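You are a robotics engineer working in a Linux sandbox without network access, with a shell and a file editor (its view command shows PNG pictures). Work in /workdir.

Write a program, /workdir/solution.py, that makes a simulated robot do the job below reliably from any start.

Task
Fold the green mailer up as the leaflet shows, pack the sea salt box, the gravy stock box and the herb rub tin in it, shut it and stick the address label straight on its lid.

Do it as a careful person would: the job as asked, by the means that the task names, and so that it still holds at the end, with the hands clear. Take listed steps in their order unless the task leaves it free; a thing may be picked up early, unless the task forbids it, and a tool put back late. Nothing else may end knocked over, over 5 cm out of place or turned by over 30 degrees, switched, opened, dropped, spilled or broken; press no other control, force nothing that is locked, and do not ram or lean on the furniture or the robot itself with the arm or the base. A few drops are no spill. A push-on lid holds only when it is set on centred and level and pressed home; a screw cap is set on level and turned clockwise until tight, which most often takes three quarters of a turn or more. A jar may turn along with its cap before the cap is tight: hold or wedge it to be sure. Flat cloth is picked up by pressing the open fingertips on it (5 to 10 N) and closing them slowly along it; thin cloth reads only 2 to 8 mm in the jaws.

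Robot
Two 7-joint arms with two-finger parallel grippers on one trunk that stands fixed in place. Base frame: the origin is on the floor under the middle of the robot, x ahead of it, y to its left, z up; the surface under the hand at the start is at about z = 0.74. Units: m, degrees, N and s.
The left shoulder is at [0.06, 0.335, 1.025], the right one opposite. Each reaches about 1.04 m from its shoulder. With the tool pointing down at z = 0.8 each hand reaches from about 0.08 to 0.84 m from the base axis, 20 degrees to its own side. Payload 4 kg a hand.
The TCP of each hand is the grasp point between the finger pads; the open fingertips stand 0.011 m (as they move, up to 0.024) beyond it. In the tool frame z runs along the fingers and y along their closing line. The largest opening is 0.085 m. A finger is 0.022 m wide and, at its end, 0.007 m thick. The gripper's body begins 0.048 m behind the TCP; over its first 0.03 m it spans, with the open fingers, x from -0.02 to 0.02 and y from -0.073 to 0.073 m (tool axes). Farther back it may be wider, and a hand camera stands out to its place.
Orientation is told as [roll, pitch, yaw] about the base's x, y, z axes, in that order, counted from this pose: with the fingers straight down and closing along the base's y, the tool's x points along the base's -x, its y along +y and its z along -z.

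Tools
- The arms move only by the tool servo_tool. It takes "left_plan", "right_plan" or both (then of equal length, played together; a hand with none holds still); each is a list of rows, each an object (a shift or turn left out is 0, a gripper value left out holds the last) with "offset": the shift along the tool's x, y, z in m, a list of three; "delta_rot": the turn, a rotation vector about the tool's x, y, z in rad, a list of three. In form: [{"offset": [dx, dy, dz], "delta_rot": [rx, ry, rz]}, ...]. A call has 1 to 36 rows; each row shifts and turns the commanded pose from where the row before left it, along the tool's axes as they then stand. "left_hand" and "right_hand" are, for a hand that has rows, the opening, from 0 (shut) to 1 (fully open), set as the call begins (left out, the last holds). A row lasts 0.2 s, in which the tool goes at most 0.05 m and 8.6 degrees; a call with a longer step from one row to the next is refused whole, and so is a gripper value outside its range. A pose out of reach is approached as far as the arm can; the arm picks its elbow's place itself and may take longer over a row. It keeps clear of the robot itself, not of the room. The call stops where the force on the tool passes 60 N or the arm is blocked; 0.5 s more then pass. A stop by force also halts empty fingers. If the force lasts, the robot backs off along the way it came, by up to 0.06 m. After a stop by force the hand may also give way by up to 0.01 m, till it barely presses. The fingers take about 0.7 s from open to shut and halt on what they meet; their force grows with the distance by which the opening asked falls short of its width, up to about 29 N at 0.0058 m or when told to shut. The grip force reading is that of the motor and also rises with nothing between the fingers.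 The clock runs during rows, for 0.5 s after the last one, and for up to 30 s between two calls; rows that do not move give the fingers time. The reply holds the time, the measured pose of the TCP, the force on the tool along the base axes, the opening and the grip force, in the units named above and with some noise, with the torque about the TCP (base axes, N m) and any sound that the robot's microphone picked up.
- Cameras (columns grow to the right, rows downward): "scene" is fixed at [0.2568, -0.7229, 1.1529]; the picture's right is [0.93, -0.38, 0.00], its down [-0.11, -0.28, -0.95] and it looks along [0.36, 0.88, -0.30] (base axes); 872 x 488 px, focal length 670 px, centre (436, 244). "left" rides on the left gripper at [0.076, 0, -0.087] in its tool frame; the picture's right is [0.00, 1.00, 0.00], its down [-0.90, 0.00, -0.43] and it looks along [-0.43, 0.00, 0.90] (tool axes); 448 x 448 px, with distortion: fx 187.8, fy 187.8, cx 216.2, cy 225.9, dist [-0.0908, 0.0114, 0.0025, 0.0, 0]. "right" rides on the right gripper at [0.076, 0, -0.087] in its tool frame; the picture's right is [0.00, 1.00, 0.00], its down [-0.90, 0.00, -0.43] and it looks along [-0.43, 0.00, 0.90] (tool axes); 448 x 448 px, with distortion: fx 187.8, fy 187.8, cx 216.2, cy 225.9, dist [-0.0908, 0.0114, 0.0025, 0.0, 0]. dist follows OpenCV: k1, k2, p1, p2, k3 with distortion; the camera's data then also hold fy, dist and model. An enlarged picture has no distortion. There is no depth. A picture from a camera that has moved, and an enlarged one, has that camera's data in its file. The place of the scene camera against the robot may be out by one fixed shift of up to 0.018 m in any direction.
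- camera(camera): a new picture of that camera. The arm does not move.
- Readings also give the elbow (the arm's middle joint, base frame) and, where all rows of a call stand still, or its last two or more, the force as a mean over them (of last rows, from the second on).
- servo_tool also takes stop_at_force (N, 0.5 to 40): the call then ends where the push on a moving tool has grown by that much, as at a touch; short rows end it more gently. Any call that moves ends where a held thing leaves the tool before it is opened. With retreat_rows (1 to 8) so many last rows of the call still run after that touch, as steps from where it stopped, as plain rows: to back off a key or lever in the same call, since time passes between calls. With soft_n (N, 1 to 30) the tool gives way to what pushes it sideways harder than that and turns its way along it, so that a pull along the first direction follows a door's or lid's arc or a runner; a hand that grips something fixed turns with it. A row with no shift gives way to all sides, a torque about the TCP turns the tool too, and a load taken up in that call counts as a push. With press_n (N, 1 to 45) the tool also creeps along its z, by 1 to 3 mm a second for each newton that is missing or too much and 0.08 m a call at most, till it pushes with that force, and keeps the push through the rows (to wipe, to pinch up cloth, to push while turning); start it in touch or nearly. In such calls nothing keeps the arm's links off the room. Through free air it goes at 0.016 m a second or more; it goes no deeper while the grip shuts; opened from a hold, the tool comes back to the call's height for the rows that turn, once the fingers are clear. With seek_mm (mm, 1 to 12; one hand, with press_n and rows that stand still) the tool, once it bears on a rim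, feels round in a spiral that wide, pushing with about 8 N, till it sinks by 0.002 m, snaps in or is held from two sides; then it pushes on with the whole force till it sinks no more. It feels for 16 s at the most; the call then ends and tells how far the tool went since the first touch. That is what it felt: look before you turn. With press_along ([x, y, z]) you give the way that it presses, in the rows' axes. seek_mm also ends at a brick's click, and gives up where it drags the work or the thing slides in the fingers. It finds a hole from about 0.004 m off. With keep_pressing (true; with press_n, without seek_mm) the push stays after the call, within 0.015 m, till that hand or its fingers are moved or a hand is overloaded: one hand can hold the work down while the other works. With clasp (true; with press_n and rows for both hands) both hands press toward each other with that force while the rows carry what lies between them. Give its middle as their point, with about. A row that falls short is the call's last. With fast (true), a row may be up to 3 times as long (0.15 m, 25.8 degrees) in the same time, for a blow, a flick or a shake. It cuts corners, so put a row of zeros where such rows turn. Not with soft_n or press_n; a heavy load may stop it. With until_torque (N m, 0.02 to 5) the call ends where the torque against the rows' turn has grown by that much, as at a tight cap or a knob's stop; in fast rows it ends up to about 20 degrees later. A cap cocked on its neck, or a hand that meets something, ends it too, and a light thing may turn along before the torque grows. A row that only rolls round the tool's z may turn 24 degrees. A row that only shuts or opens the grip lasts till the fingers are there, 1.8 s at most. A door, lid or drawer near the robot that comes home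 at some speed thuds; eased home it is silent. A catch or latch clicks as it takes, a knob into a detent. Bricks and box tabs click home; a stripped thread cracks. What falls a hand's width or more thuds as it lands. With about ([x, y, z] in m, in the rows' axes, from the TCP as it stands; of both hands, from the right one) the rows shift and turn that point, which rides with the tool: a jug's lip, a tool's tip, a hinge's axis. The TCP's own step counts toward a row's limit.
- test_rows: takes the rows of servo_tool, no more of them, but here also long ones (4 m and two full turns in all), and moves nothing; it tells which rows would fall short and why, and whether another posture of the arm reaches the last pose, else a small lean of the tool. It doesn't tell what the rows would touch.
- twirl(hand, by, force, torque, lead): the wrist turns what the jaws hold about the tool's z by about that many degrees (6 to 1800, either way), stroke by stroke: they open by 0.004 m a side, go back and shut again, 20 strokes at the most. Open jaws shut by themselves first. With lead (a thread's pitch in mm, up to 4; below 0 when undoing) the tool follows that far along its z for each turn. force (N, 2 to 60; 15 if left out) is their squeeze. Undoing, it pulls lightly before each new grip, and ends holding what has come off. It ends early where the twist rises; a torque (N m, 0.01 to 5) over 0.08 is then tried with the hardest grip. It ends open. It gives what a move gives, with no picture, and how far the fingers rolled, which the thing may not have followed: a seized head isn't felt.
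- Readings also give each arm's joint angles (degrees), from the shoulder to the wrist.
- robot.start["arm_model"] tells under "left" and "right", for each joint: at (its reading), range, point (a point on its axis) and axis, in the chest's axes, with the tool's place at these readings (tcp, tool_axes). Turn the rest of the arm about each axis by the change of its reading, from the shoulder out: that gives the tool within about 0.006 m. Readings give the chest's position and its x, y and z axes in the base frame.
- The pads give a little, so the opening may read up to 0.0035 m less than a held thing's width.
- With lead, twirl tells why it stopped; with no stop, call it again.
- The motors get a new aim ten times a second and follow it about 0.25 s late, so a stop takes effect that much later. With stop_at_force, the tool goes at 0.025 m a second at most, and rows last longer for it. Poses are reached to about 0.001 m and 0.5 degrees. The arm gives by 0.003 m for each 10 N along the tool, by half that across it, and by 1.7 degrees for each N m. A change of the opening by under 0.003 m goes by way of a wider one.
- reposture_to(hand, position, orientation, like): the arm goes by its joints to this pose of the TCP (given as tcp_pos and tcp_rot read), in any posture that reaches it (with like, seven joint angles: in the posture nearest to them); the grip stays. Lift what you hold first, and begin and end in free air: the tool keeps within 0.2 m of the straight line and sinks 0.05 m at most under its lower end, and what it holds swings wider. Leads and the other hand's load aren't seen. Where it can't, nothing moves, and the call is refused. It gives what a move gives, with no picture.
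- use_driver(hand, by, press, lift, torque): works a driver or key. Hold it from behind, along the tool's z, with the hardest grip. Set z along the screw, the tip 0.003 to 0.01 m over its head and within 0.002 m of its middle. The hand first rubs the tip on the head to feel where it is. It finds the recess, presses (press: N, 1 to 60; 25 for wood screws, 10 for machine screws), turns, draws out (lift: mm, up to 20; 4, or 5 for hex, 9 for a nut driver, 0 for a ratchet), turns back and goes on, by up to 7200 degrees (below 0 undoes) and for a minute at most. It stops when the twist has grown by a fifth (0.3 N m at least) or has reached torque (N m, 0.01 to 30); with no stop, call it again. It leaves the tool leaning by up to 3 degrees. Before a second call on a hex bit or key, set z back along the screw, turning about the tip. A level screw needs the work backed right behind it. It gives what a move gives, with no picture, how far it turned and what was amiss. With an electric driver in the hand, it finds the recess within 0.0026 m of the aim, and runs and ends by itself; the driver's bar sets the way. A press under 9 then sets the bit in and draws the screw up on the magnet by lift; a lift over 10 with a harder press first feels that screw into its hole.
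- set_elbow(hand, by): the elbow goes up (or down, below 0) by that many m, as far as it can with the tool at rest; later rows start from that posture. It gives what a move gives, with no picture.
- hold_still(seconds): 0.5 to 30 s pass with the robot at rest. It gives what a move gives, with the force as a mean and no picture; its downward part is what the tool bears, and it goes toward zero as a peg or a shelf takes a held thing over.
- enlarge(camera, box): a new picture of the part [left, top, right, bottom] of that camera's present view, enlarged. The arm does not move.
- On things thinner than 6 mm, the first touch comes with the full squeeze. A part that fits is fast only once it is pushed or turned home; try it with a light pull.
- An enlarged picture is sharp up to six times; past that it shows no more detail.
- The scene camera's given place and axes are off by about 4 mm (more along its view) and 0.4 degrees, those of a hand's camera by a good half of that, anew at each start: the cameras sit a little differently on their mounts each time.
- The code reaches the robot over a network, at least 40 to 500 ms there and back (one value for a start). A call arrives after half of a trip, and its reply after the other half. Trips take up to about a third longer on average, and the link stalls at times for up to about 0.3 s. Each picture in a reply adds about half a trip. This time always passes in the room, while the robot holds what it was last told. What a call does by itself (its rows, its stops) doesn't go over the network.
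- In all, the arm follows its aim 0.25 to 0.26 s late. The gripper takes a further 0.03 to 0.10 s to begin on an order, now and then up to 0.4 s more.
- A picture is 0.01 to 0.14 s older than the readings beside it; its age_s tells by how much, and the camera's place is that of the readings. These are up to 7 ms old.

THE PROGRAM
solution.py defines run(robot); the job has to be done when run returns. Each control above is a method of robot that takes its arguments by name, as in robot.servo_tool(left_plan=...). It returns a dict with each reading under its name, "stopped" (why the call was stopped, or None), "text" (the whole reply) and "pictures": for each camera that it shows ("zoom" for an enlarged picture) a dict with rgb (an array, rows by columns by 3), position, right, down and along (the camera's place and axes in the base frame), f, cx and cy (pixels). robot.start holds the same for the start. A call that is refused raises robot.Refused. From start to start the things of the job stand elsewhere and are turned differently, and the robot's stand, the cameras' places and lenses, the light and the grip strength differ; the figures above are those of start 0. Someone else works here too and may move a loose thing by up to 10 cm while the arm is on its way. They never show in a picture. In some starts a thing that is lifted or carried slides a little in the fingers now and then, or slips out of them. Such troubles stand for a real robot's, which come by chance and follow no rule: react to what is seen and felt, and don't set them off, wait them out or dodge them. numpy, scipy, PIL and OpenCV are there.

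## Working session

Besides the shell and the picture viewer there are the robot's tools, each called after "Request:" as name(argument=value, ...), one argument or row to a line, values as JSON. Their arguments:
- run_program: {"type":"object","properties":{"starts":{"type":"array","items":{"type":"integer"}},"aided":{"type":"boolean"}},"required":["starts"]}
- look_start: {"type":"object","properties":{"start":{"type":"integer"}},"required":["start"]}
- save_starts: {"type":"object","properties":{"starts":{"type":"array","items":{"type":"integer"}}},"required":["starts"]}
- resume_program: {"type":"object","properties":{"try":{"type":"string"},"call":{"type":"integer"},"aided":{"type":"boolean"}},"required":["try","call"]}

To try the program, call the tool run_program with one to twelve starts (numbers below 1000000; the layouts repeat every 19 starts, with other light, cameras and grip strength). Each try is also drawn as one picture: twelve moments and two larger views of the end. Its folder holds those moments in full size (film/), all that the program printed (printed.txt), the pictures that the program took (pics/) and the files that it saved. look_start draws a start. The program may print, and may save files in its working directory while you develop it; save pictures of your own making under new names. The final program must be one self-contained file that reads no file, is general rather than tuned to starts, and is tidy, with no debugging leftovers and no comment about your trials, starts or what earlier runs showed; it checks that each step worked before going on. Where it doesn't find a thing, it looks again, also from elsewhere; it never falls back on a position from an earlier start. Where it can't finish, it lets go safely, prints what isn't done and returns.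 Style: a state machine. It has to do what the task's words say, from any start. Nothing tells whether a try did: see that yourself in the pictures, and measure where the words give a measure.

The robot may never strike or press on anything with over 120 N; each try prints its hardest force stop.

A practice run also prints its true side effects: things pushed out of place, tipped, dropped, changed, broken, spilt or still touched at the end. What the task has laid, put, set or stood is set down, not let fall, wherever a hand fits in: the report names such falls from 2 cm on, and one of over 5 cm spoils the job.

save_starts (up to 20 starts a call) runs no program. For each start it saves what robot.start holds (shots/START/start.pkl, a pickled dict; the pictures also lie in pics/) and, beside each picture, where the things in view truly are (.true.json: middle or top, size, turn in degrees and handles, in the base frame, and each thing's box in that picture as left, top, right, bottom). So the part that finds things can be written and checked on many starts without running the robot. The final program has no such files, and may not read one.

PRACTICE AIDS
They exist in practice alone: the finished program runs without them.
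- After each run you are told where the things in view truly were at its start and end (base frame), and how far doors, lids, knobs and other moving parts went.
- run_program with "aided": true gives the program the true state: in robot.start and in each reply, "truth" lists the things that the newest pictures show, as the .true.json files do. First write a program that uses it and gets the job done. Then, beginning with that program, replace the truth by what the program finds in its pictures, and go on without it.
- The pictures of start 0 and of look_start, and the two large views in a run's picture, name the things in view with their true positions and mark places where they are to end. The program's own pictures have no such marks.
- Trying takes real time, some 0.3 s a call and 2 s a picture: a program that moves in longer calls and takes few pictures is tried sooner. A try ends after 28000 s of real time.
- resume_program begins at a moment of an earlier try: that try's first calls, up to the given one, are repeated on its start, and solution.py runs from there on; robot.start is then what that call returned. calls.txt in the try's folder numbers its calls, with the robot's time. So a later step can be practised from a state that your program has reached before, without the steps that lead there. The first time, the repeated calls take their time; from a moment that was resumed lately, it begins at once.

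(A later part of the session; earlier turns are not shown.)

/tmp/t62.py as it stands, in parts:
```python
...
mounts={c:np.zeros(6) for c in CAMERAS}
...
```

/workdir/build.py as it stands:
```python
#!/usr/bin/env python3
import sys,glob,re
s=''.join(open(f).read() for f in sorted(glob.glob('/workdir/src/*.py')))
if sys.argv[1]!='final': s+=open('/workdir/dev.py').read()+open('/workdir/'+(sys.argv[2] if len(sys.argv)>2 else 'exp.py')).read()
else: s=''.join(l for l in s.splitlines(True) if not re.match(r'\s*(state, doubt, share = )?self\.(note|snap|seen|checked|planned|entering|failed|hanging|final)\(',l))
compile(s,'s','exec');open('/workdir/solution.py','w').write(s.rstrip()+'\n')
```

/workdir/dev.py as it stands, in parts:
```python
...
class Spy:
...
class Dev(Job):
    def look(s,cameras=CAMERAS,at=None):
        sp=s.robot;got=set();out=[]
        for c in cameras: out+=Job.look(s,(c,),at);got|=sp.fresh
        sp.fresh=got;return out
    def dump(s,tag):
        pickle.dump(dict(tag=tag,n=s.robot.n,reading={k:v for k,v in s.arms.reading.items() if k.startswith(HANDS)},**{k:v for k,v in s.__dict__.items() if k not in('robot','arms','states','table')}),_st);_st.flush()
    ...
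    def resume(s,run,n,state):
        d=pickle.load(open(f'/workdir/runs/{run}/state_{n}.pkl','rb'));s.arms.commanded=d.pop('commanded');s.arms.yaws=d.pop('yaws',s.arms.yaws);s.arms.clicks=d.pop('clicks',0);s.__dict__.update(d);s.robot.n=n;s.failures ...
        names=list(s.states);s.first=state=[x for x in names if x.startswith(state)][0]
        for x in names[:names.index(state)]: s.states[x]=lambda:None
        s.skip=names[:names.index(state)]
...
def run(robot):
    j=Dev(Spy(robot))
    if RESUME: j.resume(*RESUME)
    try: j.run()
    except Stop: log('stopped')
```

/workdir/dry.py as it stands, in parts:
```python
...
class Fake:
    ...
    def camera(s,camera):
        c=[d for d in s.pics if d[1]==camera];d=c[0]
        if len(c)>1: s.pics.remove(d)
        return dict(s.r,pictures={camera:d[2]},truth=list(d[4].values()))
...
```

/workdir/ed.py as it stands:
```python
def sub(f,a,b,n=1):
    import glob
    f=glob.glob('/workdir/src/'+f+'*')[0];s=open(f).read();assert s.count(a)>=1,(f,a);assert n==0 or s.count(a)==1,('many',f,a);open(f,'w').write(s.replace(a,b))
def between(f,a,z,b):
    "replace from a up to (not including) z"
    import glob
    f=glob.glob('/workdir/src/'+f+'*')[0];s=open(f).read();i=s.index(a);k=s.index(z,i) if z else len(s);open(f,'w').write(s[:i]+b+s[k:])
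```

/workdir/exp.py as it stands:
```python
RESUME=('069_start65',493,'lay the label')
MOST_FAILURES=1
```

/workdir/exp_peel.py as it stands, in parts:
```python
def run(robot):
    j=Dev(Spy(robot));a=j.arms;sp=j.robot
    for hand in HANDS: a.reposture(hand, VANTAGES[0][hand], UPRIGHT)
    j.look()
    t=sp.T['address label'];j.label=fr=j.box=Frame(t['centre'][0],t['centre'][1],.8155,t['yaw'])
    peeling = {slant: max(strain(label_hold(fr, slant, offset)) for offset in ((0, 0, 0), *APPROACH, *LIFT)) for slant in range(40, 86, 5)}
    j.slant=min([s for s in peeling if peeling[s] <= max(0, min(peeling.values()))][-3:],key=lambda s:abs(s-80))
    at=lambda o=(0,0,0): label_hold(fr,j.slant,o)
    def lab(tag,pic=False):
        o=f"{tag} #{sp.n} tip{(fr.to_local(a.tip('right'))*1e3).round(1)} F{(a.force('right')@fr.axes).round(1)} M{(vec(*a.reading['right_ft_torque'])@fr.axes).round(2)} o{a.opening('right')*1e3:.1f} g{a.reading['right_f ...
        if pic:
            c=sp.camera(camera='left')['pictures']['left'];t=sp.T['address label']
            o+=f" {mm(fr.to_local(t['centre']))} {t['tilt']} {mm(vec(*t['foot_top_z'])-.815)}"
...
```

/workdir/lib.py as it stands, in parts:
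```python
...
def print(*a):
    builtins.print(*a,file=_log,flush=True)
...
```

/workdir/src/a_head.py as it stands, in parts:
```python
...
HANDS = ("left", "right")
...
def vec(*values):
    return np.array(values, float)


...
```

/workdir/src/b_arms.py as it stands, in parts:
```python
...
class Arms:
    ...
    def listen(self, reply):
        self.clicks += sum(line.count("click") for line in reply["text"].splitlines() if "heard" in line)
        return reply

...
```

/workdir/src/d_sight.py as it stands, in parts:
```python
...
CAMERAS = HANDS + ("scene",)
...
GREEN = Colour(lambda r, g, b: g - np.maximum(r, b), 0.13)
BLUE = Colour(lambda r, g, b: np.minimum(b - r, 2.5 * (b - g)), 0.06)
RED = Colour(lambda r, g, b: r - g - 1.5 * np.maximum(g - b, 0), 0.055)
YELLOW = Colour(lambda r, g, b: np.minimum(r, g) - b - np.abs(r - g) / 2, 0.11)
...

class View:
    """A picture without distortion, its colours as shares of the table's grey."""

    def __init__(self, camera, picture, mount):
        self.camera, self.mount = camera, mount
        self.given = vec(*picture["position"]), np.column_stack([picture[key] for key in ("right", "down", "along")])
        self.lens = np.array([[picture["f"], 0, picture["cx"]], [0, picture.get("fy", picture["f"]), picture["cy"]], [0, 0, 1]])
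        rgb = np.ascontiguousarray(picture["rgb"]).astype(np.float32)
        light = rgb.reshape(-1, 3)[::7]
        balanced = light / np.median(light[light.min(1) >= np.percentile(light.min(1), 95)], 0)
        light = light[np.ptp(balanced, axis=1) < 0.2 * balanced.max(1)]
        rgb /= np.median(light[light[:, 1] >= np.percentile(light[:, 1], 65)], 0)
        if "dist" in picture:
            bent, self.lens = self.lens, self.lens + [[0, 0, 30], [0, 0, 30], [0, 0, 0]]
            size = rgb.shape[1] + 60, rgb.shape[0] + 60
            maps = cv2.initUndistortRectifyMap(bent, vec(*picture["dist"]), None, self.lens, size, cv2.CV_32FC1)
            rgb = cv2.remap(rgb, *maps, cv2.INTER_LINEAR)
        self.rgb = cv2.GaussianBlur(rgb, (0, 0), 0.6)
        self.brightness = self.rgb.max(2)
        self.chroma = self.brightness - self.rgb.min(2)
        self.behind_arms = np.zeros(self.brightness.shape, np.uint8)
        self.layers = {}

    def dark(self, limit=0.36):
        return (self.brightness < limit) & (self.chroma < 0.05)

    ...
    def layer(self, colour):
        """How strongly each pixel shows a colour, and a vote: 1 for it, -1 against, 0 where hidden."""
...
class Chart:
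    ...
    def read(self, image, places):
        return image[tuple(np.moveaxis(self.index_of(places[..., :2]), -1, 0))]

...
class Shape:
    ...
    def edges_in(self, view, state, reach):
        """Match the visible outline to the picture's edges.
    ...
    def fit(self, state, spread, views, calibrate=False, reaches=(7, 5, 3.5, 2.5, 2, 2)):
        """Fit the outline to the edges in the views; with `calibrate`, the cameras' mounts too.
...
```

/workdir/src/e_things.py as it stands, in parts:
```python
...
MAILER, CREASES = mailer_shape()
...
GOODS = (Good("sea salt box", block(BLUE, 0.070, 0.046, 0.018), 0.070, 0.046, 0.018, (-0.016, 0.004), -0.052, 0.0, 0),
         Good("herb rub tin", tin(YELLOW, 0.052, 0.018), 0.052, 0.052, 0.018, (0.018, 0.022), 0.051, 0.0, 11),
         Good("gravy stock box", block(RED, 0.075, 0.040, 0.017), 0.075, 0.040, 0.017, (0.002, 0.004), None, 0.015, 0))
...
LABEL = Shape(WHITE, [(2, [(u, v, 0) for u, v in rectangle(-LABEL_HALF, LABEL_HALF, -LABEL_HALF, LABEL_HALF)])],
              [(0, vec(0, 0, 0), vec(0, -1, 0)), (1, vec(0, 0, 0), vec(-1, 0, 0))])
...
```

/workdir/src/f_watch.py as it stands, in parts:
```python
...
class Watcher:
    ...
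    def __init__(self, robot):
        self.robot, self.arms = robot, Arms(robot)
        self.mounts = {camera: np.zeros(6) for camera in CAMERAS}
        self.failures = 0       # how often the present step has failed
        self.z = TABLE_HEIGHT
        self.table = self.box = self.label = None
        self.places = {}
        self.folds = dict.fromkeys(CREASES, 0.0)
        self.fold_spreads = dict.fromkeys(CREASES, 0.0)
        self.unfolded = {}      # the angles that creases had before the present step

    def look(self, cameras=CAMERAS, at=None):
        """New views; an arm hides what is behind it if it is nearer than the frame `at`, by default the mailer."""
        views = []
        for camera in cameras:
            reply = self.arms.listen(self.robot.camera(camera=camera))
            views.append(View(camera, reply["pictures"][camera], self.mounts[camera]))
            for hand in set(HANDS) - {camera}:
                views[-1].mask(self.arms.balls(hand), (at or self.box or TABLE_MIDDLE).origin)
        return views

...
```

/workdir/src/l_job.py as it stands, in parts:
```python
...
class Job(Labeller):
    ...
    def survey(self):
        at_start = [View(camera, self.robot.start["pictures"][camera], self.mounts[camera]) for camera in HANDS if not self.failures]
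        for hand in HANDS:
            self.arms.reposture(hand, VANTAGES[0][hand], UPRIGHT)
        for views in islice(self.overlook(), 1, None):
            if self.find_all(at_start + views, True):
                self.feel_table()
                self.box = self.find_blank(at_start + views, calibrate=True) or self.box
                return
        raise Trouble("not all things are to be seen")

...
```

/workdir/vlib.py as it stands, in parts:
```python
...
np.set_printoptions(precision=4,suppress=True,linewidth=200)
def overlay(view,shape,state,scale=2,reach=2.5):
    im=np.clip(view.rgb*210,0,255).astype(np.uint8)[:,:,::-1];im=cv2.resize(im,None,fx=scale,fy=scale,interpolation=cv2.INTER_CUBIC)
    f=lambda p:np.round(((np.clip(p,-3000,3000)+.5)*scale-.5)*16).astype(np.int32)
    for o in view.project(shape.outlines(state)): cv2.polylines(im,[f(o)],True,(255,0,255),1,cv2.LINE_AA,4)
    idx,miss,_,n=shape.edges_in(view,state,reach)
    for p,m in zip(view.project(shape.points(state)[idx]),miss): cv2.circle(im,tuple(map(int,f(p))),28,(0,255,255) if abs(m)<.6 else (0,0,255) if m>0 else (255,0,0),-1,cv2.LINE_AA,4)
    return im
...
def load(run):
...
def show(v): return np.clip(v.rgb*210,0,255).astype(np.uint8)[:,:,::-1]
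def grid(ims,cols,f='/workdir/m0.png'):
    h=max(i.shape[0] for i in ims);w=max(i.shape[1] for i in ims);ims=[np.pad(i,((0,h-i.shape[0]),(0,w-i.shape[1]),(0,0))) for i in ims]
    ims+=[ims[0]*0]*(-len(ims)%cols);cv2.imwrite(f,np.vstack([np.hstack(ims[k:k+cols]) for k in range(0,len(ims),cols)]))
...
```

View /workdir/runs/072_start65/film.png

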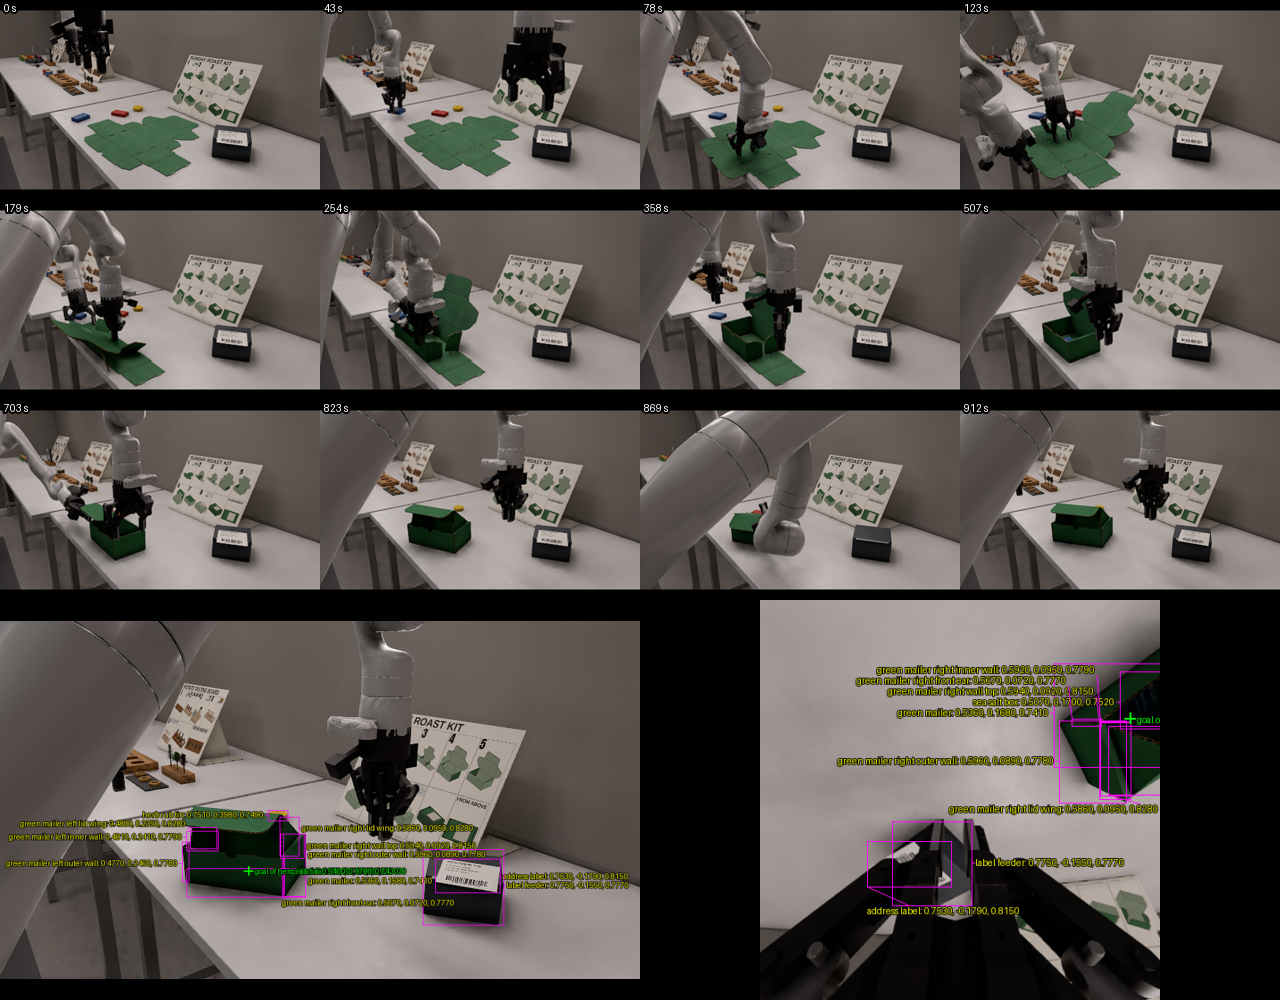

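```bash
cd /workdir; cat src/i_pack.py; grep -h -B3 -A6 'slipped' runs/06[7-9]*/log.txt | grep 'slipped\|at #\|saw' | cut -c1-150 | head -70
```

```text
# ---------------------------------------------------------------------------- packing

class Packer(Folder):
    """Sets the goods side by side on the mailer's floor."""

    def over_box(self, point, lean=(0, 0), tip=None, turned=0):
        """An aim of the left hand with its camera to the front, the wrist turned the long way round."""
        aim = self.box.aim(point, TO_FRONT, lean, tip)
        return aim._replace(yaw=aim.yaw - 360 + turned)

    def beside_box(self, lean=0, tip=None):
        return self.over_box((-0.28, -0.03, 0.12), (0, -lean), tip, 90)

    def put_in(self, good, lean):
        arms, tip = self.arms, fingertips(good.width)
        u, v = good.place

        def at(w, v=v):
            return self.over_box((u, v - good.hold_at, w + CARD), (0, -lean), tip)

        arms.go("left", self.beside_box(lean, tip), blend(self.beside_box(lean, tip), at(0.115, -0.02), 0.5))
        self.locate()
        arms.go("left", at(0.115, -0.02), at(0.083, 0))
        arms.settle("left")
        arms.go("left", at(0.05), step=0.02)
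        self.set_down(good, at)
        if good.push_to is not None:
            side = np.sign(good.push_to)

            def behind(u, w, clear=0.0):
                return self.over_box((u - side * (good.width / 2 + PAD_THICKNESS + clear), v, w), (side * -4, -lean))

            arms.go("left", *[behind(u, 0.04, 0.008)] * 3, grip=0.0, step=0.015)
            if not arms.go("left", behind(u, 0.016, 0.006), step=0.005, stop_at_force=5):
                arms.go("left", behind(good.push_to, 0.016), step=0.005, stop_at_force=5)
            self.note("pushed", ["left"])
            arms.shift("left", self.box.axes @ vec(-side * 0.006, 0, 0.014))
        arms.go("left", at(0.068, 0), at(0.115, -0.02))

    def is_inside(self, good):
        """Look into the mailer from above for a good."""
        self.arms.go("left", *[self.over_box((0, -0.02, 0.12))] * 2, grip=FULL_OPENING)
        views = self.look()
        self.locate(views)
        chart = self.table.chart
        floor = chart.paint([MAILER.outlines(state_of(self.box, self.folds.values()))[0]])
        shown = floor * (chart.votes(views[:1], good.shape.colour, self.z + CARD + good.height) > 0)
        area = cv2.morphologyEx(shown, cv2.MORPH_OPEN, np.ones((3, 3))).sum() * chart.cell ** 2
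        self.note(f"area {area * 1e4:.0f}", [])
        self.arms.go("left", self.beside_box())
        return area > 0.6 * good.width * good.height

    def pack(self, good):
        for hand in HANDS:
            if abs(self.box.to_local(self.arms.tip(hand))[0]) < 0.2:
                self.withdraw(hand)
        self.arms.go("left", self.beside_box())
        if self.failures and self.is_inside(good):
            return
        grasp = self.pick(good, self.packing_leans(good))
        if not grasp:
            self.park(good, self.box.to_base(FINGER_ROOM))
            grasp = self.pick(good, self.packing_leans(good))
        if not grasp:
            raise Trouble(f"the {good.name} cannot be taken so that it goes in")
        self.put_in(good, grasp.lean)
        if not self.is_inside(good):
            raise Trouble(f"the {good.name} is not in the mailer")
  saw sea s #231 ('[601,388,740]', 16, 'box', '[-343,217]') ('e', '[2,-1]', np.float64(-0.1)) False
TROUBLE the sea salt box slipped out of the hand
   at #237 l[-314,92,77] F[0,0,1] o0 [9,31,17,110,-13,41,53] r[241,-13,113] F[0,0,-1] o33 [-14,28,-48,117,29,47,131] box[0,-2,1] y0 t0 B~90 F~90 L~-5 
  saw sea s #261 ('[530,369,740]', 168, 'box', '[-325,148]') ('e', '[2,-1]', np.float64(0.3)) False
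  saw gravy #303 ('[654,496,740]', 120, 'box', '[-388,222]') ('e', '[-1,-1]', np.float64(0.3)) False
  saw gravy #307 ('[655,496,740]', 120, 'box', '[-388,223]') ('e', '[0,-1]', np.float64(0.2)) False
TROUBLE the gravy stock box slipped out of the hand
   at #312 l[-401,215,35] F[0,0,0] o27 [-4,57,28,67,-27,63,-87] r[241,-20,111] F[0,1,0] o33 [-12,44,-66,107,46,61,108] box[1,1,1] y-0 t0 B=91 F=90 L=-
  saw gravy #284 ('[493,379,740]', 147, 'box', '[-330,113]') ('e', '[0,-1]', np.float64(0.1)) False
TROUBLE the gravy stock box slipped out of the hand
   at #290 l[-196,-31,117] F[1,1,1] o0 [2,15,-17,126,7,40,92] r[241,-19,111] F[2,0,-1] o33 [-9,25,-43,120,24,44,131] box[0,1,1] y0 t0 B~88 F~90 L~-5 l
  saw gravy #314 None None ([0.352, 0.342, 0.748], True)
  saw sea s #261 ('[459,409,740]', 14, 'box', '[-346,36]') ('e', '[-1,0]', np.float64(-0.1)) False
TROUBLE the sea salt box slipped out of the hand
   at #267 l[-285,-24,111] F[0,-1,1] o0 [-5,19,-3,120,2,40,79] r[239,-21,109] F[1,0,0] o33 [-14,36,-54,110,37,53,123] box[2,1,1] y-1 t0 B~91 F~90 L~-5
  saw sea s #291 ('[422,368,740]', 134, 'box', '[-306,-3]') ('e', '[0,-1]', np.float64(0.2)) False
  saw herb  #331 ('[595,330,740]', 0, 'box', '[-264,169]') ('e', '[-1,0]', np.float64(-88.0)) False
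TROUBLE the herb rub tin slipped out of the hand
   at #337 l[-268,111,56] F[-1,0,0] o0 [6,38,18,102,-28,44,-8] r[278,-18,153] F[-1,0,1] o49 [-4,22,-27,110,12,52,122] box[2,1,1] y-1 t0 B~91 F~90 L~-5
  saw herb  #361 ('[568,331,740]', 0, 'box', '[-265,142]') ('e', '[-1,1]', np.float64(-69.0)) False
  saw sea s #249 ('[458,409,740]', 14, 'box', '[-348,31]') ('e', '[-2,0]', np.float64(-0.1)) False
TROUBLE the sea salt box slipped out of the hand
   at #255 l[-203,-27,115] F[0,0,-1] o0 [-2,20,-16,118,9,43,96] r[241,-16,109] F[1,1,0] o33 [-16,38,-57,110,39,54,123] box[1,0,1] y-0 t0 B~86 F~90 L~-
  saw sea s #279 ('[401,340,740]', 95, 'box', '[-281,-28]') ('e', '[-2,0]', np.float64(0.3)) False
  saw sea s #283 ('[402,339,740]', 95, 'box', '[-280,-27]') ('e', '[-1,-1]', np.float64(0.2)) False
TROUBLE the sea salt box slipped out of the hand
   at #289 l[-148,-23,117] F[0,0,1] o0 [3,23,-21,114,12,45,102] r[281,-18,152] F[0,0,1] o48 [-3,21,-26,110,12,52,123] box[1,0,1] y-0 t0 B=86 F=90 L=-4
  saw sea s #313 ('[406,252,740]', 63, 'box', '[-192,-25]') ('e', '[0,0]', np.float64(1.0)) False
  saw gravy #381 ('[751,367,740]', 18, 'box', '[-300,322]') ('e', '[-1,-1]', np.float64(-0.4)) False
TROUBLE the gravy stock box slipped out of the hand
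   at #387 l[-286,114,86] F[1,0,0] o0 [-10,36,-11,96,8,48,43] r[279,-19,156] F[0,1,0] o63 [-3,21,-26,110,12,51,123] box[1,0,1] y-0 t0 B~86 F~90 L~-4 l
  saw gravy #411 ('[642,364,740]', 166, 'box', '[-299,214]') ('e', '[-1,0]', np.float64(-0.3)) False
  saw gravy #415 ('[643,364,740]', 166, 'box', '[-299,215]') ('e', '[0,0]', np.float64(0.1)) False
TROUBLE the gravy stock box slipped out of the hand
   at #421 l[-294,115,66] F[1,0,1] o0 [14,40,28,97,-23,49,-49] r[279,-20,161] F[1,0,0] o78 [-3,21,-26,110,11,51,123] box[1,0,1] y-0 t0 B~86 F~90 L~-4 
  saw gravy #445 ('[580,347,740]', 108, 'box', '[-283,152]') ('e', '[-1,0]', np.float64(0.6)) False
  saw sea s #242 ('[411,441,740]', 136, 'box', '[-336,-24]') ('e', '[0,0]', np.float64(0.2)) False
TROUBLE the sea salt box slipped out of the hand
   at #248 l[-296,-28,94] F[0,-1,1] o0 [-12,22,0,119,0,38,37] r[242,-21,112] F[-1,1,0] o33 [-6,38,-52,105,36,55,120] box[0,0,1] y-1 t0 B~91 F~90 L~-5 
  saw sea s #272 ('[409,409,740]', 8, 'box', '[-304,-27]') ('e', '[0,-1]', np.float64(-0.3)) False
```

```bash
cd /workdir; cat > /tmp/twb.py <<'E'
exec(open('/workdir/vlib.py').read())
ims=[]
for run,ns in (('069_start41',(89,90,91)),('069_start77',(84,85,86)),('069_start96',(57,58,59))):
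    for n,c,p,tag,t in load(run):
        if n in ns:
            v=View(c,p,np.zeros(6));ims.append(cv2.resize(np.hstack([cv2.resize(p['rgb'][:,:,::-1],(300,300)),cv2.resize(show(v),(300,300))]),(400,200)))
grid(ims,3)
E
python /tmp/twb.py
```

```text
(no output)
```

View /workdir/m0.png

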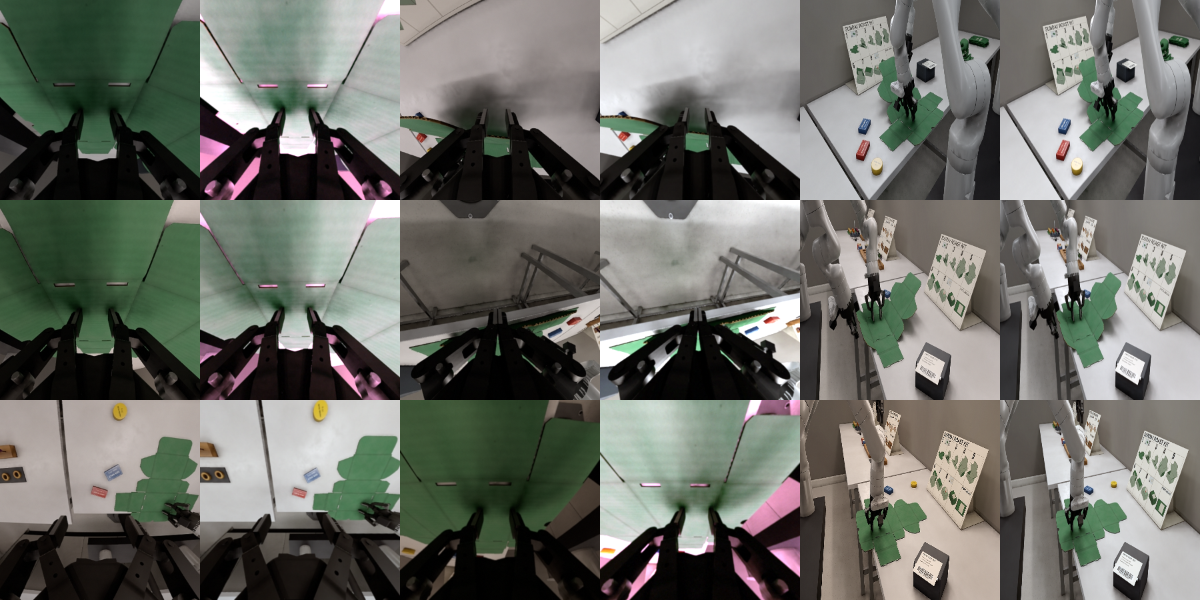

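```bash
cd /workdir; python - <<'E'
from ed import *
sub('d_','''class View:
    """A picture without distortion, its colours as shares of the table's grey."""

    def __init__(self, camera, picture, mount):
''','''def tint_of(picture):
    """A camera's colour cast, from the lightest pixels of a picture that overlooks the table."""
    pixels = np.reshape(picture["rgb"], (-1, 3))
    return np.median(pixels[pixels.min(1) >= np.percentile(pixels.min(1), 95)], 0)


class View:
    """A picture without distortion, its colours as shares of the table's grey."""

    def __init__(self, camera, picture, mount, tint):
''')
sub('d_','''        balanced = light / np.median(light[light.min(1) >= np.percentile(light.min(1), 95)], 0)
        light = light[np.ptp(balanced, axis=1) < 0.2 * balanced.max(1)]
''','''        light = light[np.ptp(light / tint, axis=1) < 0.2 * (light / tint).max(1)]
''')
sub('f_','''        self.failures = 0 ''','''        self.tints = {camera: tint_of(robot.start["pictures"][camera]) for camera in CAMERAS}
        self.failures = 0 ''')
sub('f_','''    def look(self, cameras''','''    def view(self, camera, reply):
        return View(camera, reply["pictures"][camera], self.mounts[camera], self.tints[camera])

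    def look(self, cameras''')
sub('f_','''            reply = self.arms.listen(self.robot.camera(camera=camera))
            views.append(View(camera, reply["pictures"][camera], self.mounts[camera]))
''','''            views.append(self.view(camera, self.arms.listen(self.robot.camera(camera=camera))))
''')
sub('l_','''[View(camera, self.robot.start["pictures"][camera], self.mounts[camera]) for camera in HANDS if not self.failures]''','''[self.view(camera, self.robot.start) for camera in HANDS if not self.failures]''')
s=open('vlib.py').read()
s=s.replace("def overlay(","TINTS={};_V=View\ndef View(c,p,m,t=None): return _V(c,p,m,TINTS[c] if t is None else t)\ndef overlay(",1)
s=s.replace("    return out\ndef show","    for x in out[:3]: TINTS[x[1]]=tint_of(x[2])\n    return out\ndef show")
open('vlib.py','w').write(s)
s=open('dev.py').read()
s=s.replace("    if RESUME: j.resume(*RESUME)","    if RESUME: j.resume(*RESUME)")
s=s.replace("    j=Dev(Spy(robot))\n","    if RESUME: robot.start.setdefault('pictures',{});robot.start['pictures']=robot.start['pictures'] or {};[robot.start['pictures'].setdefault(c,robot.camera(camera=c)['pictures'][c]) for c in CAMERAS]\n    j=Dev(Spy(robot))\n")
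open('dev.py','w').write(s)
E
grep -n 'View(' src/*.py; : > exp.py; ./build.py dev; (python tloc.py '069_start[4-5]*' > /tmp/tloc1.out 2>&1 & python tloc.py '069_start[6-9]*' > /tmp/tloc2.out 2>&1; wait); cat /tmp/tloc1.out /tmp/tloc2.out | grep -v ' s0.[6-9]'; cat /tmp/t62.py; python /tmp/t62.py
```

```text
src/f_watch.py:39:        return View(camera, reply["pictures"][camera], self.mounts[camera], self.tints[camera])
069_start41 33 [1.21 0.19 0.75] 8
069_start43 185 e1.0 y0.3 s0.57 n8
069_start43 247 e1.2 y-0.3 s0.57 n8
069_start43 274 e0.6 y0.9 s0.59 n8
069_start43 384 e1.7 y-0.3 s0.57 n1
069_start43 505 e1.1 y-0.1 s0.59 n8
069_start43 36 [0.98 0.34 0.73] 14
069_start48 34 [1.47 0.25 0.78] 9
069_start50 33 [1.34 0.17 0.78] 8
069_start52 34 [0.74 0.37 0.77] 9
069_start54 398 e0.9 y0.3 s0.59 n8
069_start54 32 [1.52 0.32 0.72] 9
069_start55 31 [1.65 0.22 0.75] 9
069_start65 48 [0.78 0.29 0.72] 13
069_start77 36 [0.74 0.23 0.76] 9
069_start84 216 e1.2 y-0.2 s0.58 n8
069_start84 362 e2.1 y-0.1 s0.58 n1
069_start84 432 e0.9 y-0.8 s0.56 n8
069_start84 35 [1.49 0.34 0.73] 11
069_start96 216 e0.3 y0.3 s0.55 n8
069_start96 232 e0.7 y0.4 s0.52 n8
069_start96 34 [0.88 0.26 0.72] 12
exec(open('/workdir/vlib.py').read())
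P=load('069_start62')
print([(n,c) for n,c,*_ in P[:14]])
mounts={c:np.zeros(6) for c in CAMERAS}
V=[View(c,p,mounts[c]) for n,c,p,tag,t in P if n<=14 and not(n==0 and c=='scene')]
w=Watcher.__new__(Watcher);w.z=0.74;w.mounts=mounts;w.folds=dict.fromkeys(CREASES,0)
b=w.find_blank(V,calibrate=True);print(b and (b.origin,b.yaw))
if b:
    w.table=Table([v for v in V if v.camera in HANDS],w.z,MAILER.outlines(state_of(b,w.folds.values())));print(w.table.edge)
    for g in GOODS:
        f=w.find_good(g,V,w.work_area());print(g.name,f and f.origin)
    f=w.find_label(V,w.work_area());print('label',f and f.origin)
grid([show(v) for v in V if v.camera in HANDS][:6],3)
[(0, 'scene'), (0, 'left'), (0, 'right'), (4, 'left'), (5, 'right'), (6, 'scene'), (8, 'left'), (9, 'right'), (11, 'left'), (12, 'right'), (14, 'left'), (15, 'right'), (16, 'scene'), (17, 'zoom')]
(array([0.5854, 0.1102, 0.74  ]), np.float64(117.00943013913223))
[0.    0.322]
sea salt box [0.4063 0.5189 0.74  ]
herb rub tin [0.5391 0.4429 0.74  ]
gravy stock box [0.4257 0.4082 0.74  ]
label [ 0.4938 -0.2839  0.8157]
```

Request:
save_starts(
  starts=[200,201,202,203,204,205,206,207,208,209,210,211,212,213,214,215,216,217,218,219],
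)

```text
shots/200: start.pkl, pics/000_scene.true.json, pics/000_right.true.json, pics/000_left.true.json
shots/201: start.pkl, pics/000_scene.true.json, pics/000_right.true.json, pics/000_left.true.json
shots/202: start.pkl, pics/000_scene.true.json, pics/000_right.true.json, pics/000_left.true.json
shots/203: start.pkl, pics/000_scene.true.json, pics/000_right.true.json, pics/000_left.true.json
shots/204: start.pkl, pics/000_scene.true.json, pics/000_right.true.json, pics/000_left.true.json
shots/205: start.pkl, pics/000_scene.true.json, pics/000_right.true.json, pics/000_left.true.json
shots/206: start.pkl, pics/000_scene.true.json, pics/000_right.true.json, pics/000_left.true.json
shots/207: start.pkl, pics/000_scene.true.json, pics/000_right.true.json, pics/000_left.true.json
shots/208: start.pkl, pics/000_scene.true.json, pics/000_right.true.json, pics/000_left.true.json
shots/209: start.pkl, pics/000_scene.true.json, pics/000_right.true.json, pics/000_left.true.json
shots/210: start.pkl, pics/000_scene.true.json, pics/000_right.true.json, pics/000_left.true.json
shots/211: start.pkl, pics/000_scene.true.json, pics/000_right.true.json, pics/000_left.true.json
shots/212: start.pkl, pics/000_scene.true.json, pics/000_right.true.json, pics/000_left.true.json
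shots/213: start.pkl, pics/000_scene.true.json, pics/000_right.true.json, pics/000_left.true.json
shots/214: start.pkl, pics/000_scene.true.json, pics/000_right.true.json, pics/000_left.true.json
shots/215: start.pkl, pics/000_scene.true.json, pics/000_right.true.json, pics/000_left.true.json
shots/216: start.pkl, pics/000_scene.true.json, pics/000_right.true.json, pics/000_left.true.json
shots/217: start.pkl, pics/000_scene.true.json, pics/000_right.true.json, pics/000_left.true.json
shots/218: start.pkl, pics/000_scene.true.json, pics/000_right.true.json, pics/000_left.true.json
shots/219: start.pkl, pics/000_scene.true.json, pics/000_right.true.json, pics/000_left.true.json
```

Request:
save_starts(
  starts=[220,221,222,223,224,225,226,227,228,229,230,231,232,233,234,235,236,237,238,239],
)

```text
shots/220: start.pkl, pics/000_scene.true.json, pics/000_right.true.json, pics/000_left.true.json
shots/221: start.pkl, pics/000_scene.true.json, pics/000_right.true.json, pics/000_left.true.json
shots/222: start.pkl, pics/000_scene.true.json, pics/000_right.true.json, pics/000_left.true.json
shots/223: start.pkl, pics/000_scene.true.json, pics/000_right.true.json, pics/000_left.true.json
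shots/224: start.pkl, pics/000_scene.true.json, pics/000_right.true.json, pics/000_left.true.json
shots/225: start.pkl, pics/000_scene.true.json, pics/000_right.true.json, pics/000_left.true.json
shots/226: start.pkl, pics/000_scene.true.json, pics/000_right.true.json, pics/000_left.true.json
shots/227: start.pkl, pics/000_scene.true.json, pics/000_right.true.json, pics/000_left.true.json
shots/228: start.pkl, pics/000_scene.true.json, pics/000_right.true.json, pics/000_left.true.json
shots/229: start.pkl, pics/000_scene.true.json, pics/000_right.true.json, pics/000_left.true.json
shots/230: start.pkl, pics/000_scene.true.json, pics/000_right.true.json, pics/000_left.true.json
shots/231: start.pkl, pics/000_scene.true.json, pics/000_right.true.json, pics/000_left.true.json
shots/232: start.pkl, pics/000_scene.true.json, pics/000_right.true.json, pics/000_left.true.json
shots/233: start.pkl, pics/000_scene.true.json, pics/000_right.true.json, pics/000_left.true.json
shots/234: start.pkl, pics/000_scene.true.json, pics/000_right.true.json, pics/000_left.true.json
shots/235: start.pkl, pics/000_scene.true.json, pics/000_right.true.json, pics/000_left.true.json
shots/236: start.pkl, pics/000_scene.true.json, pics/000_right.true.json, pics/000_left.true.json
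shots/237: start.pkl, pics/000_scene.true.json, pics/000_right.true.json, pics/000_left.true.json
shots/238: start.pkl, pics/000_scene.true.json, pics/000_right.true.json, pics/000_left.true.json
shots/239: start.pkl, pics/000_scene.true.json, pics/000_right.true.json, pics/000_left.true.json
```

Request:
save_starts(
  starts=[240,241,242,243,244,245,246,247,248,249,250,251,252,253,254,255,256,257,258,259],
)

```text
shots/240: start.pkl, pics/000_scene.true.json, pics/000_right.true.json, pics/000_left.true.json
shots/241: start.pkl, pics/000_scene.true.json, pics/000_right.true.json, pics/000_left.true.json
shots/242: start.pkl, pics/000_scene.true.json, pics/000_right.true.json, pics/000_left.true.json
shots/243: start.pkl, pics/000_scene.true.json, pics/000_right.true.json, pics/000_left.true.json
shots/244: start.pkl, pics/000_scene.true.json, pics/000_right.true.json, pics/000_left.true.json
shots/245: start.pkl, pics/000_scene.true.json, pics/000_right.true.json, pics/000_left.true.json
shots/246: start.pkl, pics/000_scene.true.json, pics/000_right.true.json, pics/000_left.true.json
shots/247: start.pkl, pics/000_scene.true.json, pics/000_right.true.json, pics/000_left.true.json
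shots/248: start.pkl, pics/000_scene.true.json, pics/000_right.true.json, pics/000_left.true.json
shots/249: start.pkl, pics/000_scene.true.json, pics/000_right.true.json, pics/000_left.true.json
shots/250: start.pkl, pics/000_scene.true.json, pics/000_right.true.json, pics/000_left.true.json
shots/251: start.pkl, pics/000_scene.true.json, pics/000_right.true.json, pics/000_left.true.json
shots/252: start.pkl, pics/000_scene.true.json, pics/000_right.true.json, pics/000_left.true.json
shots/253: start.pkl, pics/000_scene.true.json, pics/000_right.true.json, pics/000_left.true.json
shots/254: start.pkl, pics/000_scene.true.json, pics/000_right.true.json, pics/000_left.true.json
shots/255: start.pkl, pics/000_scene.true.json, pics/000_right.true.json, pics/000_left.true.json
shots/256: start.pkl, pics/000_scene.true.json, pics/000_right.true.json, pics/000_left.true.json
shots/257: start.pkl, pics/000_scene.true.json, pics/000_right.true.json, pics/000_left.true.json
shots/258: start.pkl, pics/000_scene.true.json, pics/000_right.true.json, pics/000_left.true.json
shots/259: start.pkl, pics/000_scene.true.json, pics/000_right.true.json, pics/000_left.true.json
```

```bash
cd /workdir; ls shots | wc -l; ls -R shots/200; python -c "
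import json;d=json.load(open('shots/200/pics/000_left.true.json'));print(type(d));print(str(d)[:600])"
```

```text
79
shots/200:
pics
start.pkl

shots/200/pics:
000_left.json
000_left.png
000_left.true.json
000_right.json
000_right.png
000_right.true.json
000_scene.json
000_scene.png
000_scene.true.json
<class 'dict'>
{'time_s': 0.0, 'things': [{'name': 'green mailer', 'centre': [0.435, 0.092, 0.741], 'size': [0.196, 0.118, 0.003], 'yaw': -123.0, 'tilt': 0, 'foot_top_z': [0.74, 0.743], 'box': [6, 46, 144, 193]}, {'name': 'sea salt box', 'centre': [0.599, 0.389, 0.749], 'size': [0.07, 0.046, 0.018], 'yaw': 16.0, 'tilt': 0, 'foot_top_z': [0.74, 0.758], 'box': [232, 199, 264, 242]}, {'name': 'green mailer inside', 'top': [0.439, 0.09, 0.743], 'size': [0.152, 0.091], 'yaw': -123.0}, {'name': 'gravy stock box', 'centre': [0.679, 0.233, 0.748], 'size': [0.075, 0.04, 0.017], 'yaw': -37.0, 'tilt': 0, 'foot_top_z': 
```

```bash
cd /workdir; cat > tshots.py <<'E'
exec(open('/workdir/vlib.py').read())
rows=[]
for n in range(200,260):
    st=pickle.load(open(f'shots/{n}/start.pkl','rb'));o=[];
    for c in CAMERAS:
        p=st['pictures'][c];v=View(c,p,np.zeros(6),tint_of(p))
        T={t['name']:t for t in json.load(open(f'shots/{n}/pics/000_{c}.true.json'))['things']}
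        items=[(g.name,g.shape,lambda t:vec(*t['centre'][:2],.74,t['yaw']),vec(.01,.01,0,5)) for g in GOODS]
        items+=[('address label',LABEL,lambda t:vec(*t['centre'][:2],.8155,t['yaw'],0,0),vec(.01,.01,.002,5,0,0)),('green mailer',MAILER,lambda t:vec(*t['centre'][:2],.74,t['yaw'],*[0]*16),vec(.01,.01,0,2,*[0]*16))]
        for name,shape,f,sp in items:
            if name in T:
                s,d,sh=shape.fit(f(T[name]),sp,[v],reaches=(8,6,4,3,2.5,2,2));cnt=shape.edges_in(v,s,2)[3]
                if cnt>=25: rows.append((n,c,name[:5],round(sh,2),cnt,round(np.linalg.norm(s[:2]-f(T[name])[:2])*1e3)))
for name in sorted({r[2] for r in rows}):
    for hand in (True,False):
        R=sorted([r for r in rows if r[2]==name and (r[1]!='scene')==hand],key=lambda r:r[3])
        print(name,'hand' if hand else 'scene',len(R),np.percentile([r[3] for r in R],[10,50]),[(r[0],r[1][0],float(r[3]),int(r[4]),r[5]) for r in R[:6]])
E
python tshots.py
```

```text
addre hand 26 [0.98 1.  ] [(206, 'r', 0.97, 92, 3), (253, 'r', 0.97, 92, 4), (215, 'r', 0.98, 91, 2), (216, 'r', 0.98, 90, 2), (218, 'r', 0.98, 92, 4), (234, 'r', 0.98, 91, 2)]
addre scene 60 [0.868 0.96 ] [(219, 's', 0.3, 91, 12), (204, 's', 0.48, 90, 22), (255, 's', 0.73, 92, 14), (238, 's', 0.77, 92, 8), (234, 's', 0.8, 92, 33), (244, 's', 0.85, 92, 23)]
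gravy hand 115 [0.76 0.94] [(223, 'r', 0.47, 68, 9), (221, 'l', 0.64, 109, 8), (200, 'r', 0.68, 60, 6), (204, 'r', 0.7, 107, 6), (202, 'l', 0.72, 118, 5), (209, 'r', 0.73, 109, 12)]
gravy scene 60 [0.634 0.91 ] [(201, 's', 0.28, 106, 11), (233, 's', 0.39, 109, 11), (257, 's', 0.44, 80, 16), (204, 's', 0.46, 108, 18), (210, 's', 0.5, 105, 10), (214, 's', 0.58, 106, 6)]
green hand 120 [0.63 0.92] [(213, 'l', 0.4, 250, 4), (204, 'l', 0.45, 209, 6), (211, 'r', 0.46, 197, 6), (221, 'l', 0.46, 253, 2), (245, 'r', 0.46, 237, 4), (216, 'l', 0.57, 204, 2)]
green scene 60 [0.488 0.795] [(200, 's', 0.3, 292, 14), (221, 's', 0.33, 299, 31), (255, 's', 0.38, 307, 29), (259, 's', 0.41, 303, 24), (220, 's', 0.44, 308, 15), (211, 's', 0.47, 303, 5)]
herb  hand 110 [0.689 0.78 ] [(217, 'r', 0.57, 72, 6), (209, 'l', 0.6, 82, 4), (211, 'r', 0.61, 81, 12), (226, 'r', 0.65, 93, 9), (201, 'r', 0.67, 75, 8), (203, 'r', 0.67, 87, 8)]
herb  scene 60 [0.506 0.75 ] [(233, 's', 0.11, 66, 13), (204, 's', 0.18, 80, 15), (201, 's', 0.28, 83, 8), (210, 's', 0.33, 73, 16), (218, 's', 0.36, 82, 13), (241, 's', 0.47, 66, 13)]
sea s hand 108 [0.59 0.83] [(246, 'r', 0.55, 114, 11), (200, 'r', 0.56, 113, 7), (208, 'r', 0.56, 113, 5), (210, 'r', 0.56, 113, 8), (218, 'r', 0.56, 87, 5), (221, 'l', 0.56, 112, 6)]
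sea s scene 60 [0.428 0.645] [(201, 's', 0.28, 105, 2), (207, 's', 0.36, 86, 2), (208, 's', 0.36, 111, 4), (204, 's', 0.39, 109, 5), (236, 's', 0.41, 108, 8), (257, 's', 0.41, 106, 3)]
```

```bash
cd /workdir; cat > /tmp/tv.py <<'E'
exec(open('/workdir/vlib.py').read())
ims=[]
for n,c in [(204,'scene'),(201,'scene'),(233,'scene'),(219,'scene'),(213,'left'),(204,'left'),(223,'right'),(211,'right')]:
    p=pickle.load(open(f'shots/{n}/start.pkl','rb'))['pictures'][c];v=View(c,p,np.zeros(6),tint_of(p))
    lab=np.zeros(v.rgb.shape,np.uint8)+90
    for col,bgr in ((GREEN,(0,200,0)),(BLUE,(255,0,0)),(RED,(0,0,255)),(YELLOW,(0,255,255))): lab[v.layer(col)[1]>0]=bgr
    lab[v.dark()]=0
    im=np.hstack([show(v),lab]) if c!='scene' else np.hstack([show(v)[100:,150:760],lab[100:,150:760]])
    ims.append(cv2.resize(im,(760,250) if c=='scene' else (760,380),interpolation=cv2.INTER_AREA)[:250])
grid(ims,2)
E
python /tmp/tv.py
```

```text
(no output)
```

View /workdir/m0.png

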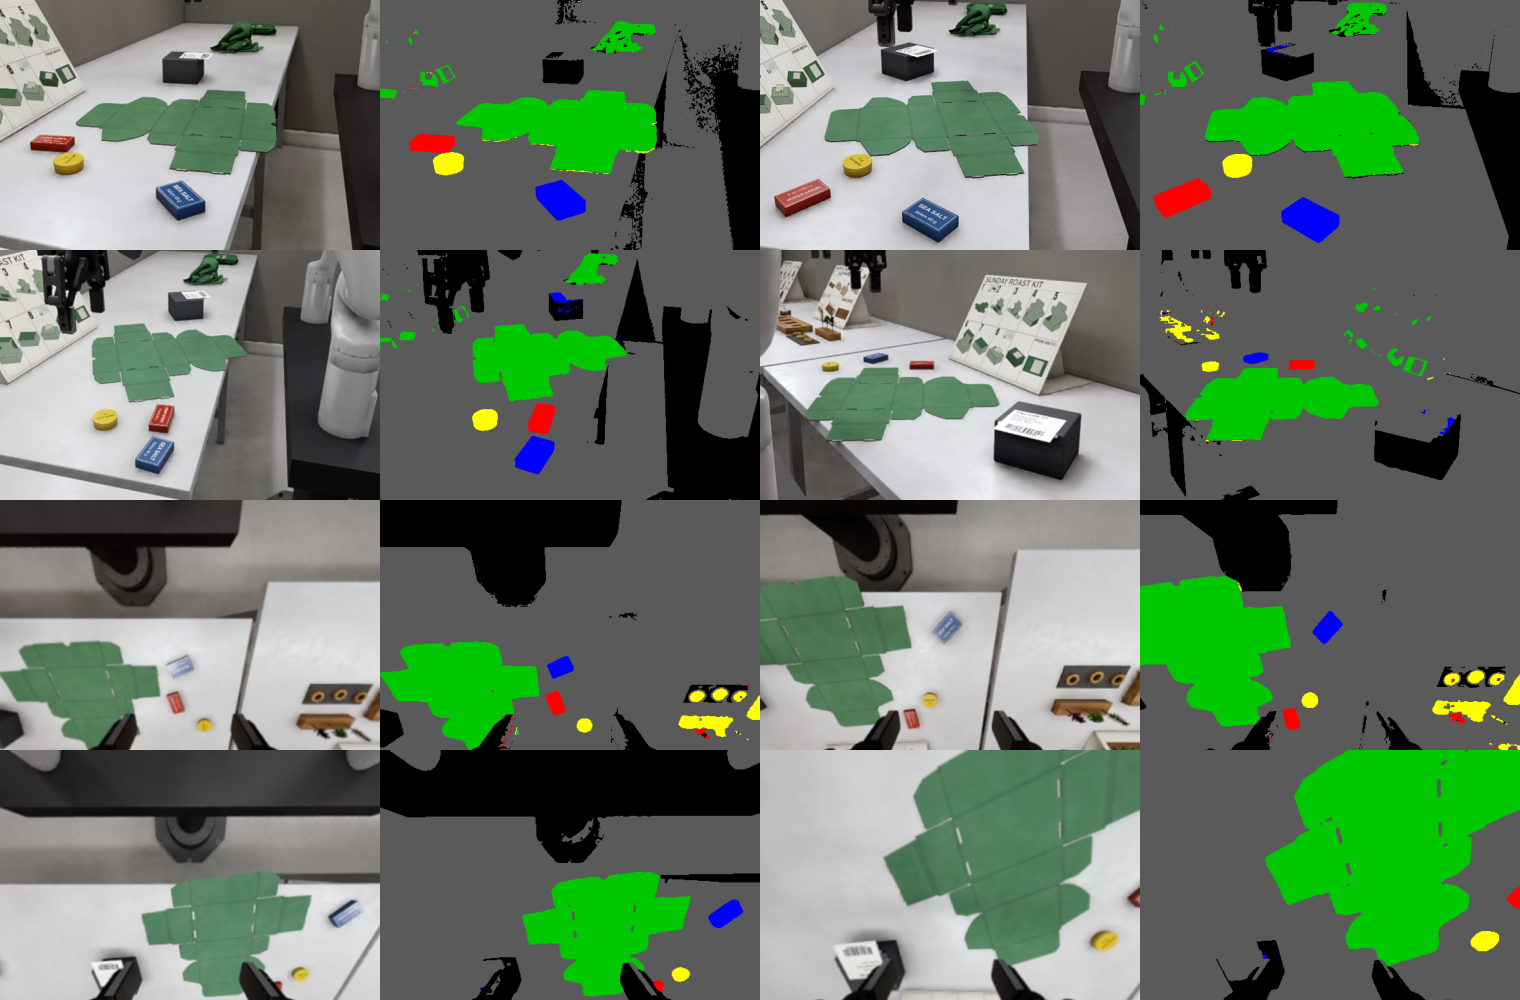

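```bash
cd /workdir; : > exp.py; ./build.py dev; for n in 1 5 13; do timeout 500 python dry.py $n 2>&1 | tail -2 | cut -c1-200; done; cp -r src bak/src_073
```

```text
The mailer is folded, packed, shut and labelled.
== find the things #0 t0 real0 == slide the blank to the table's edge #18 t17 real2   plan z0.7400 at [568,26] -121.8 goal [497,50] 18   plan z0.7400 at [497,50] -90.0 goal [497,50] 1 == crease the ba
The mailer is folded, packed, shut and labelled.
== find the things #0 t0 real0 == slide the blank to the table's edge #18 t17 real2   plan z0.7400 at [585,111] 117.1 goal [437,120] 35   plan z0.7400 at [524,160] 176.3 goal [437,120] 22   plan z0.74
The mailer is folded, packed, shut and labelled.
== find the things #0 t0 real0 == slide the blank to the table's edge #18 t17 real2   plan z0.7400 at [424,156] -103.7 goal [383,150] 9   plan z0.7400 at [383,150] -90.0 goal [383,150] 1 == crease the
```

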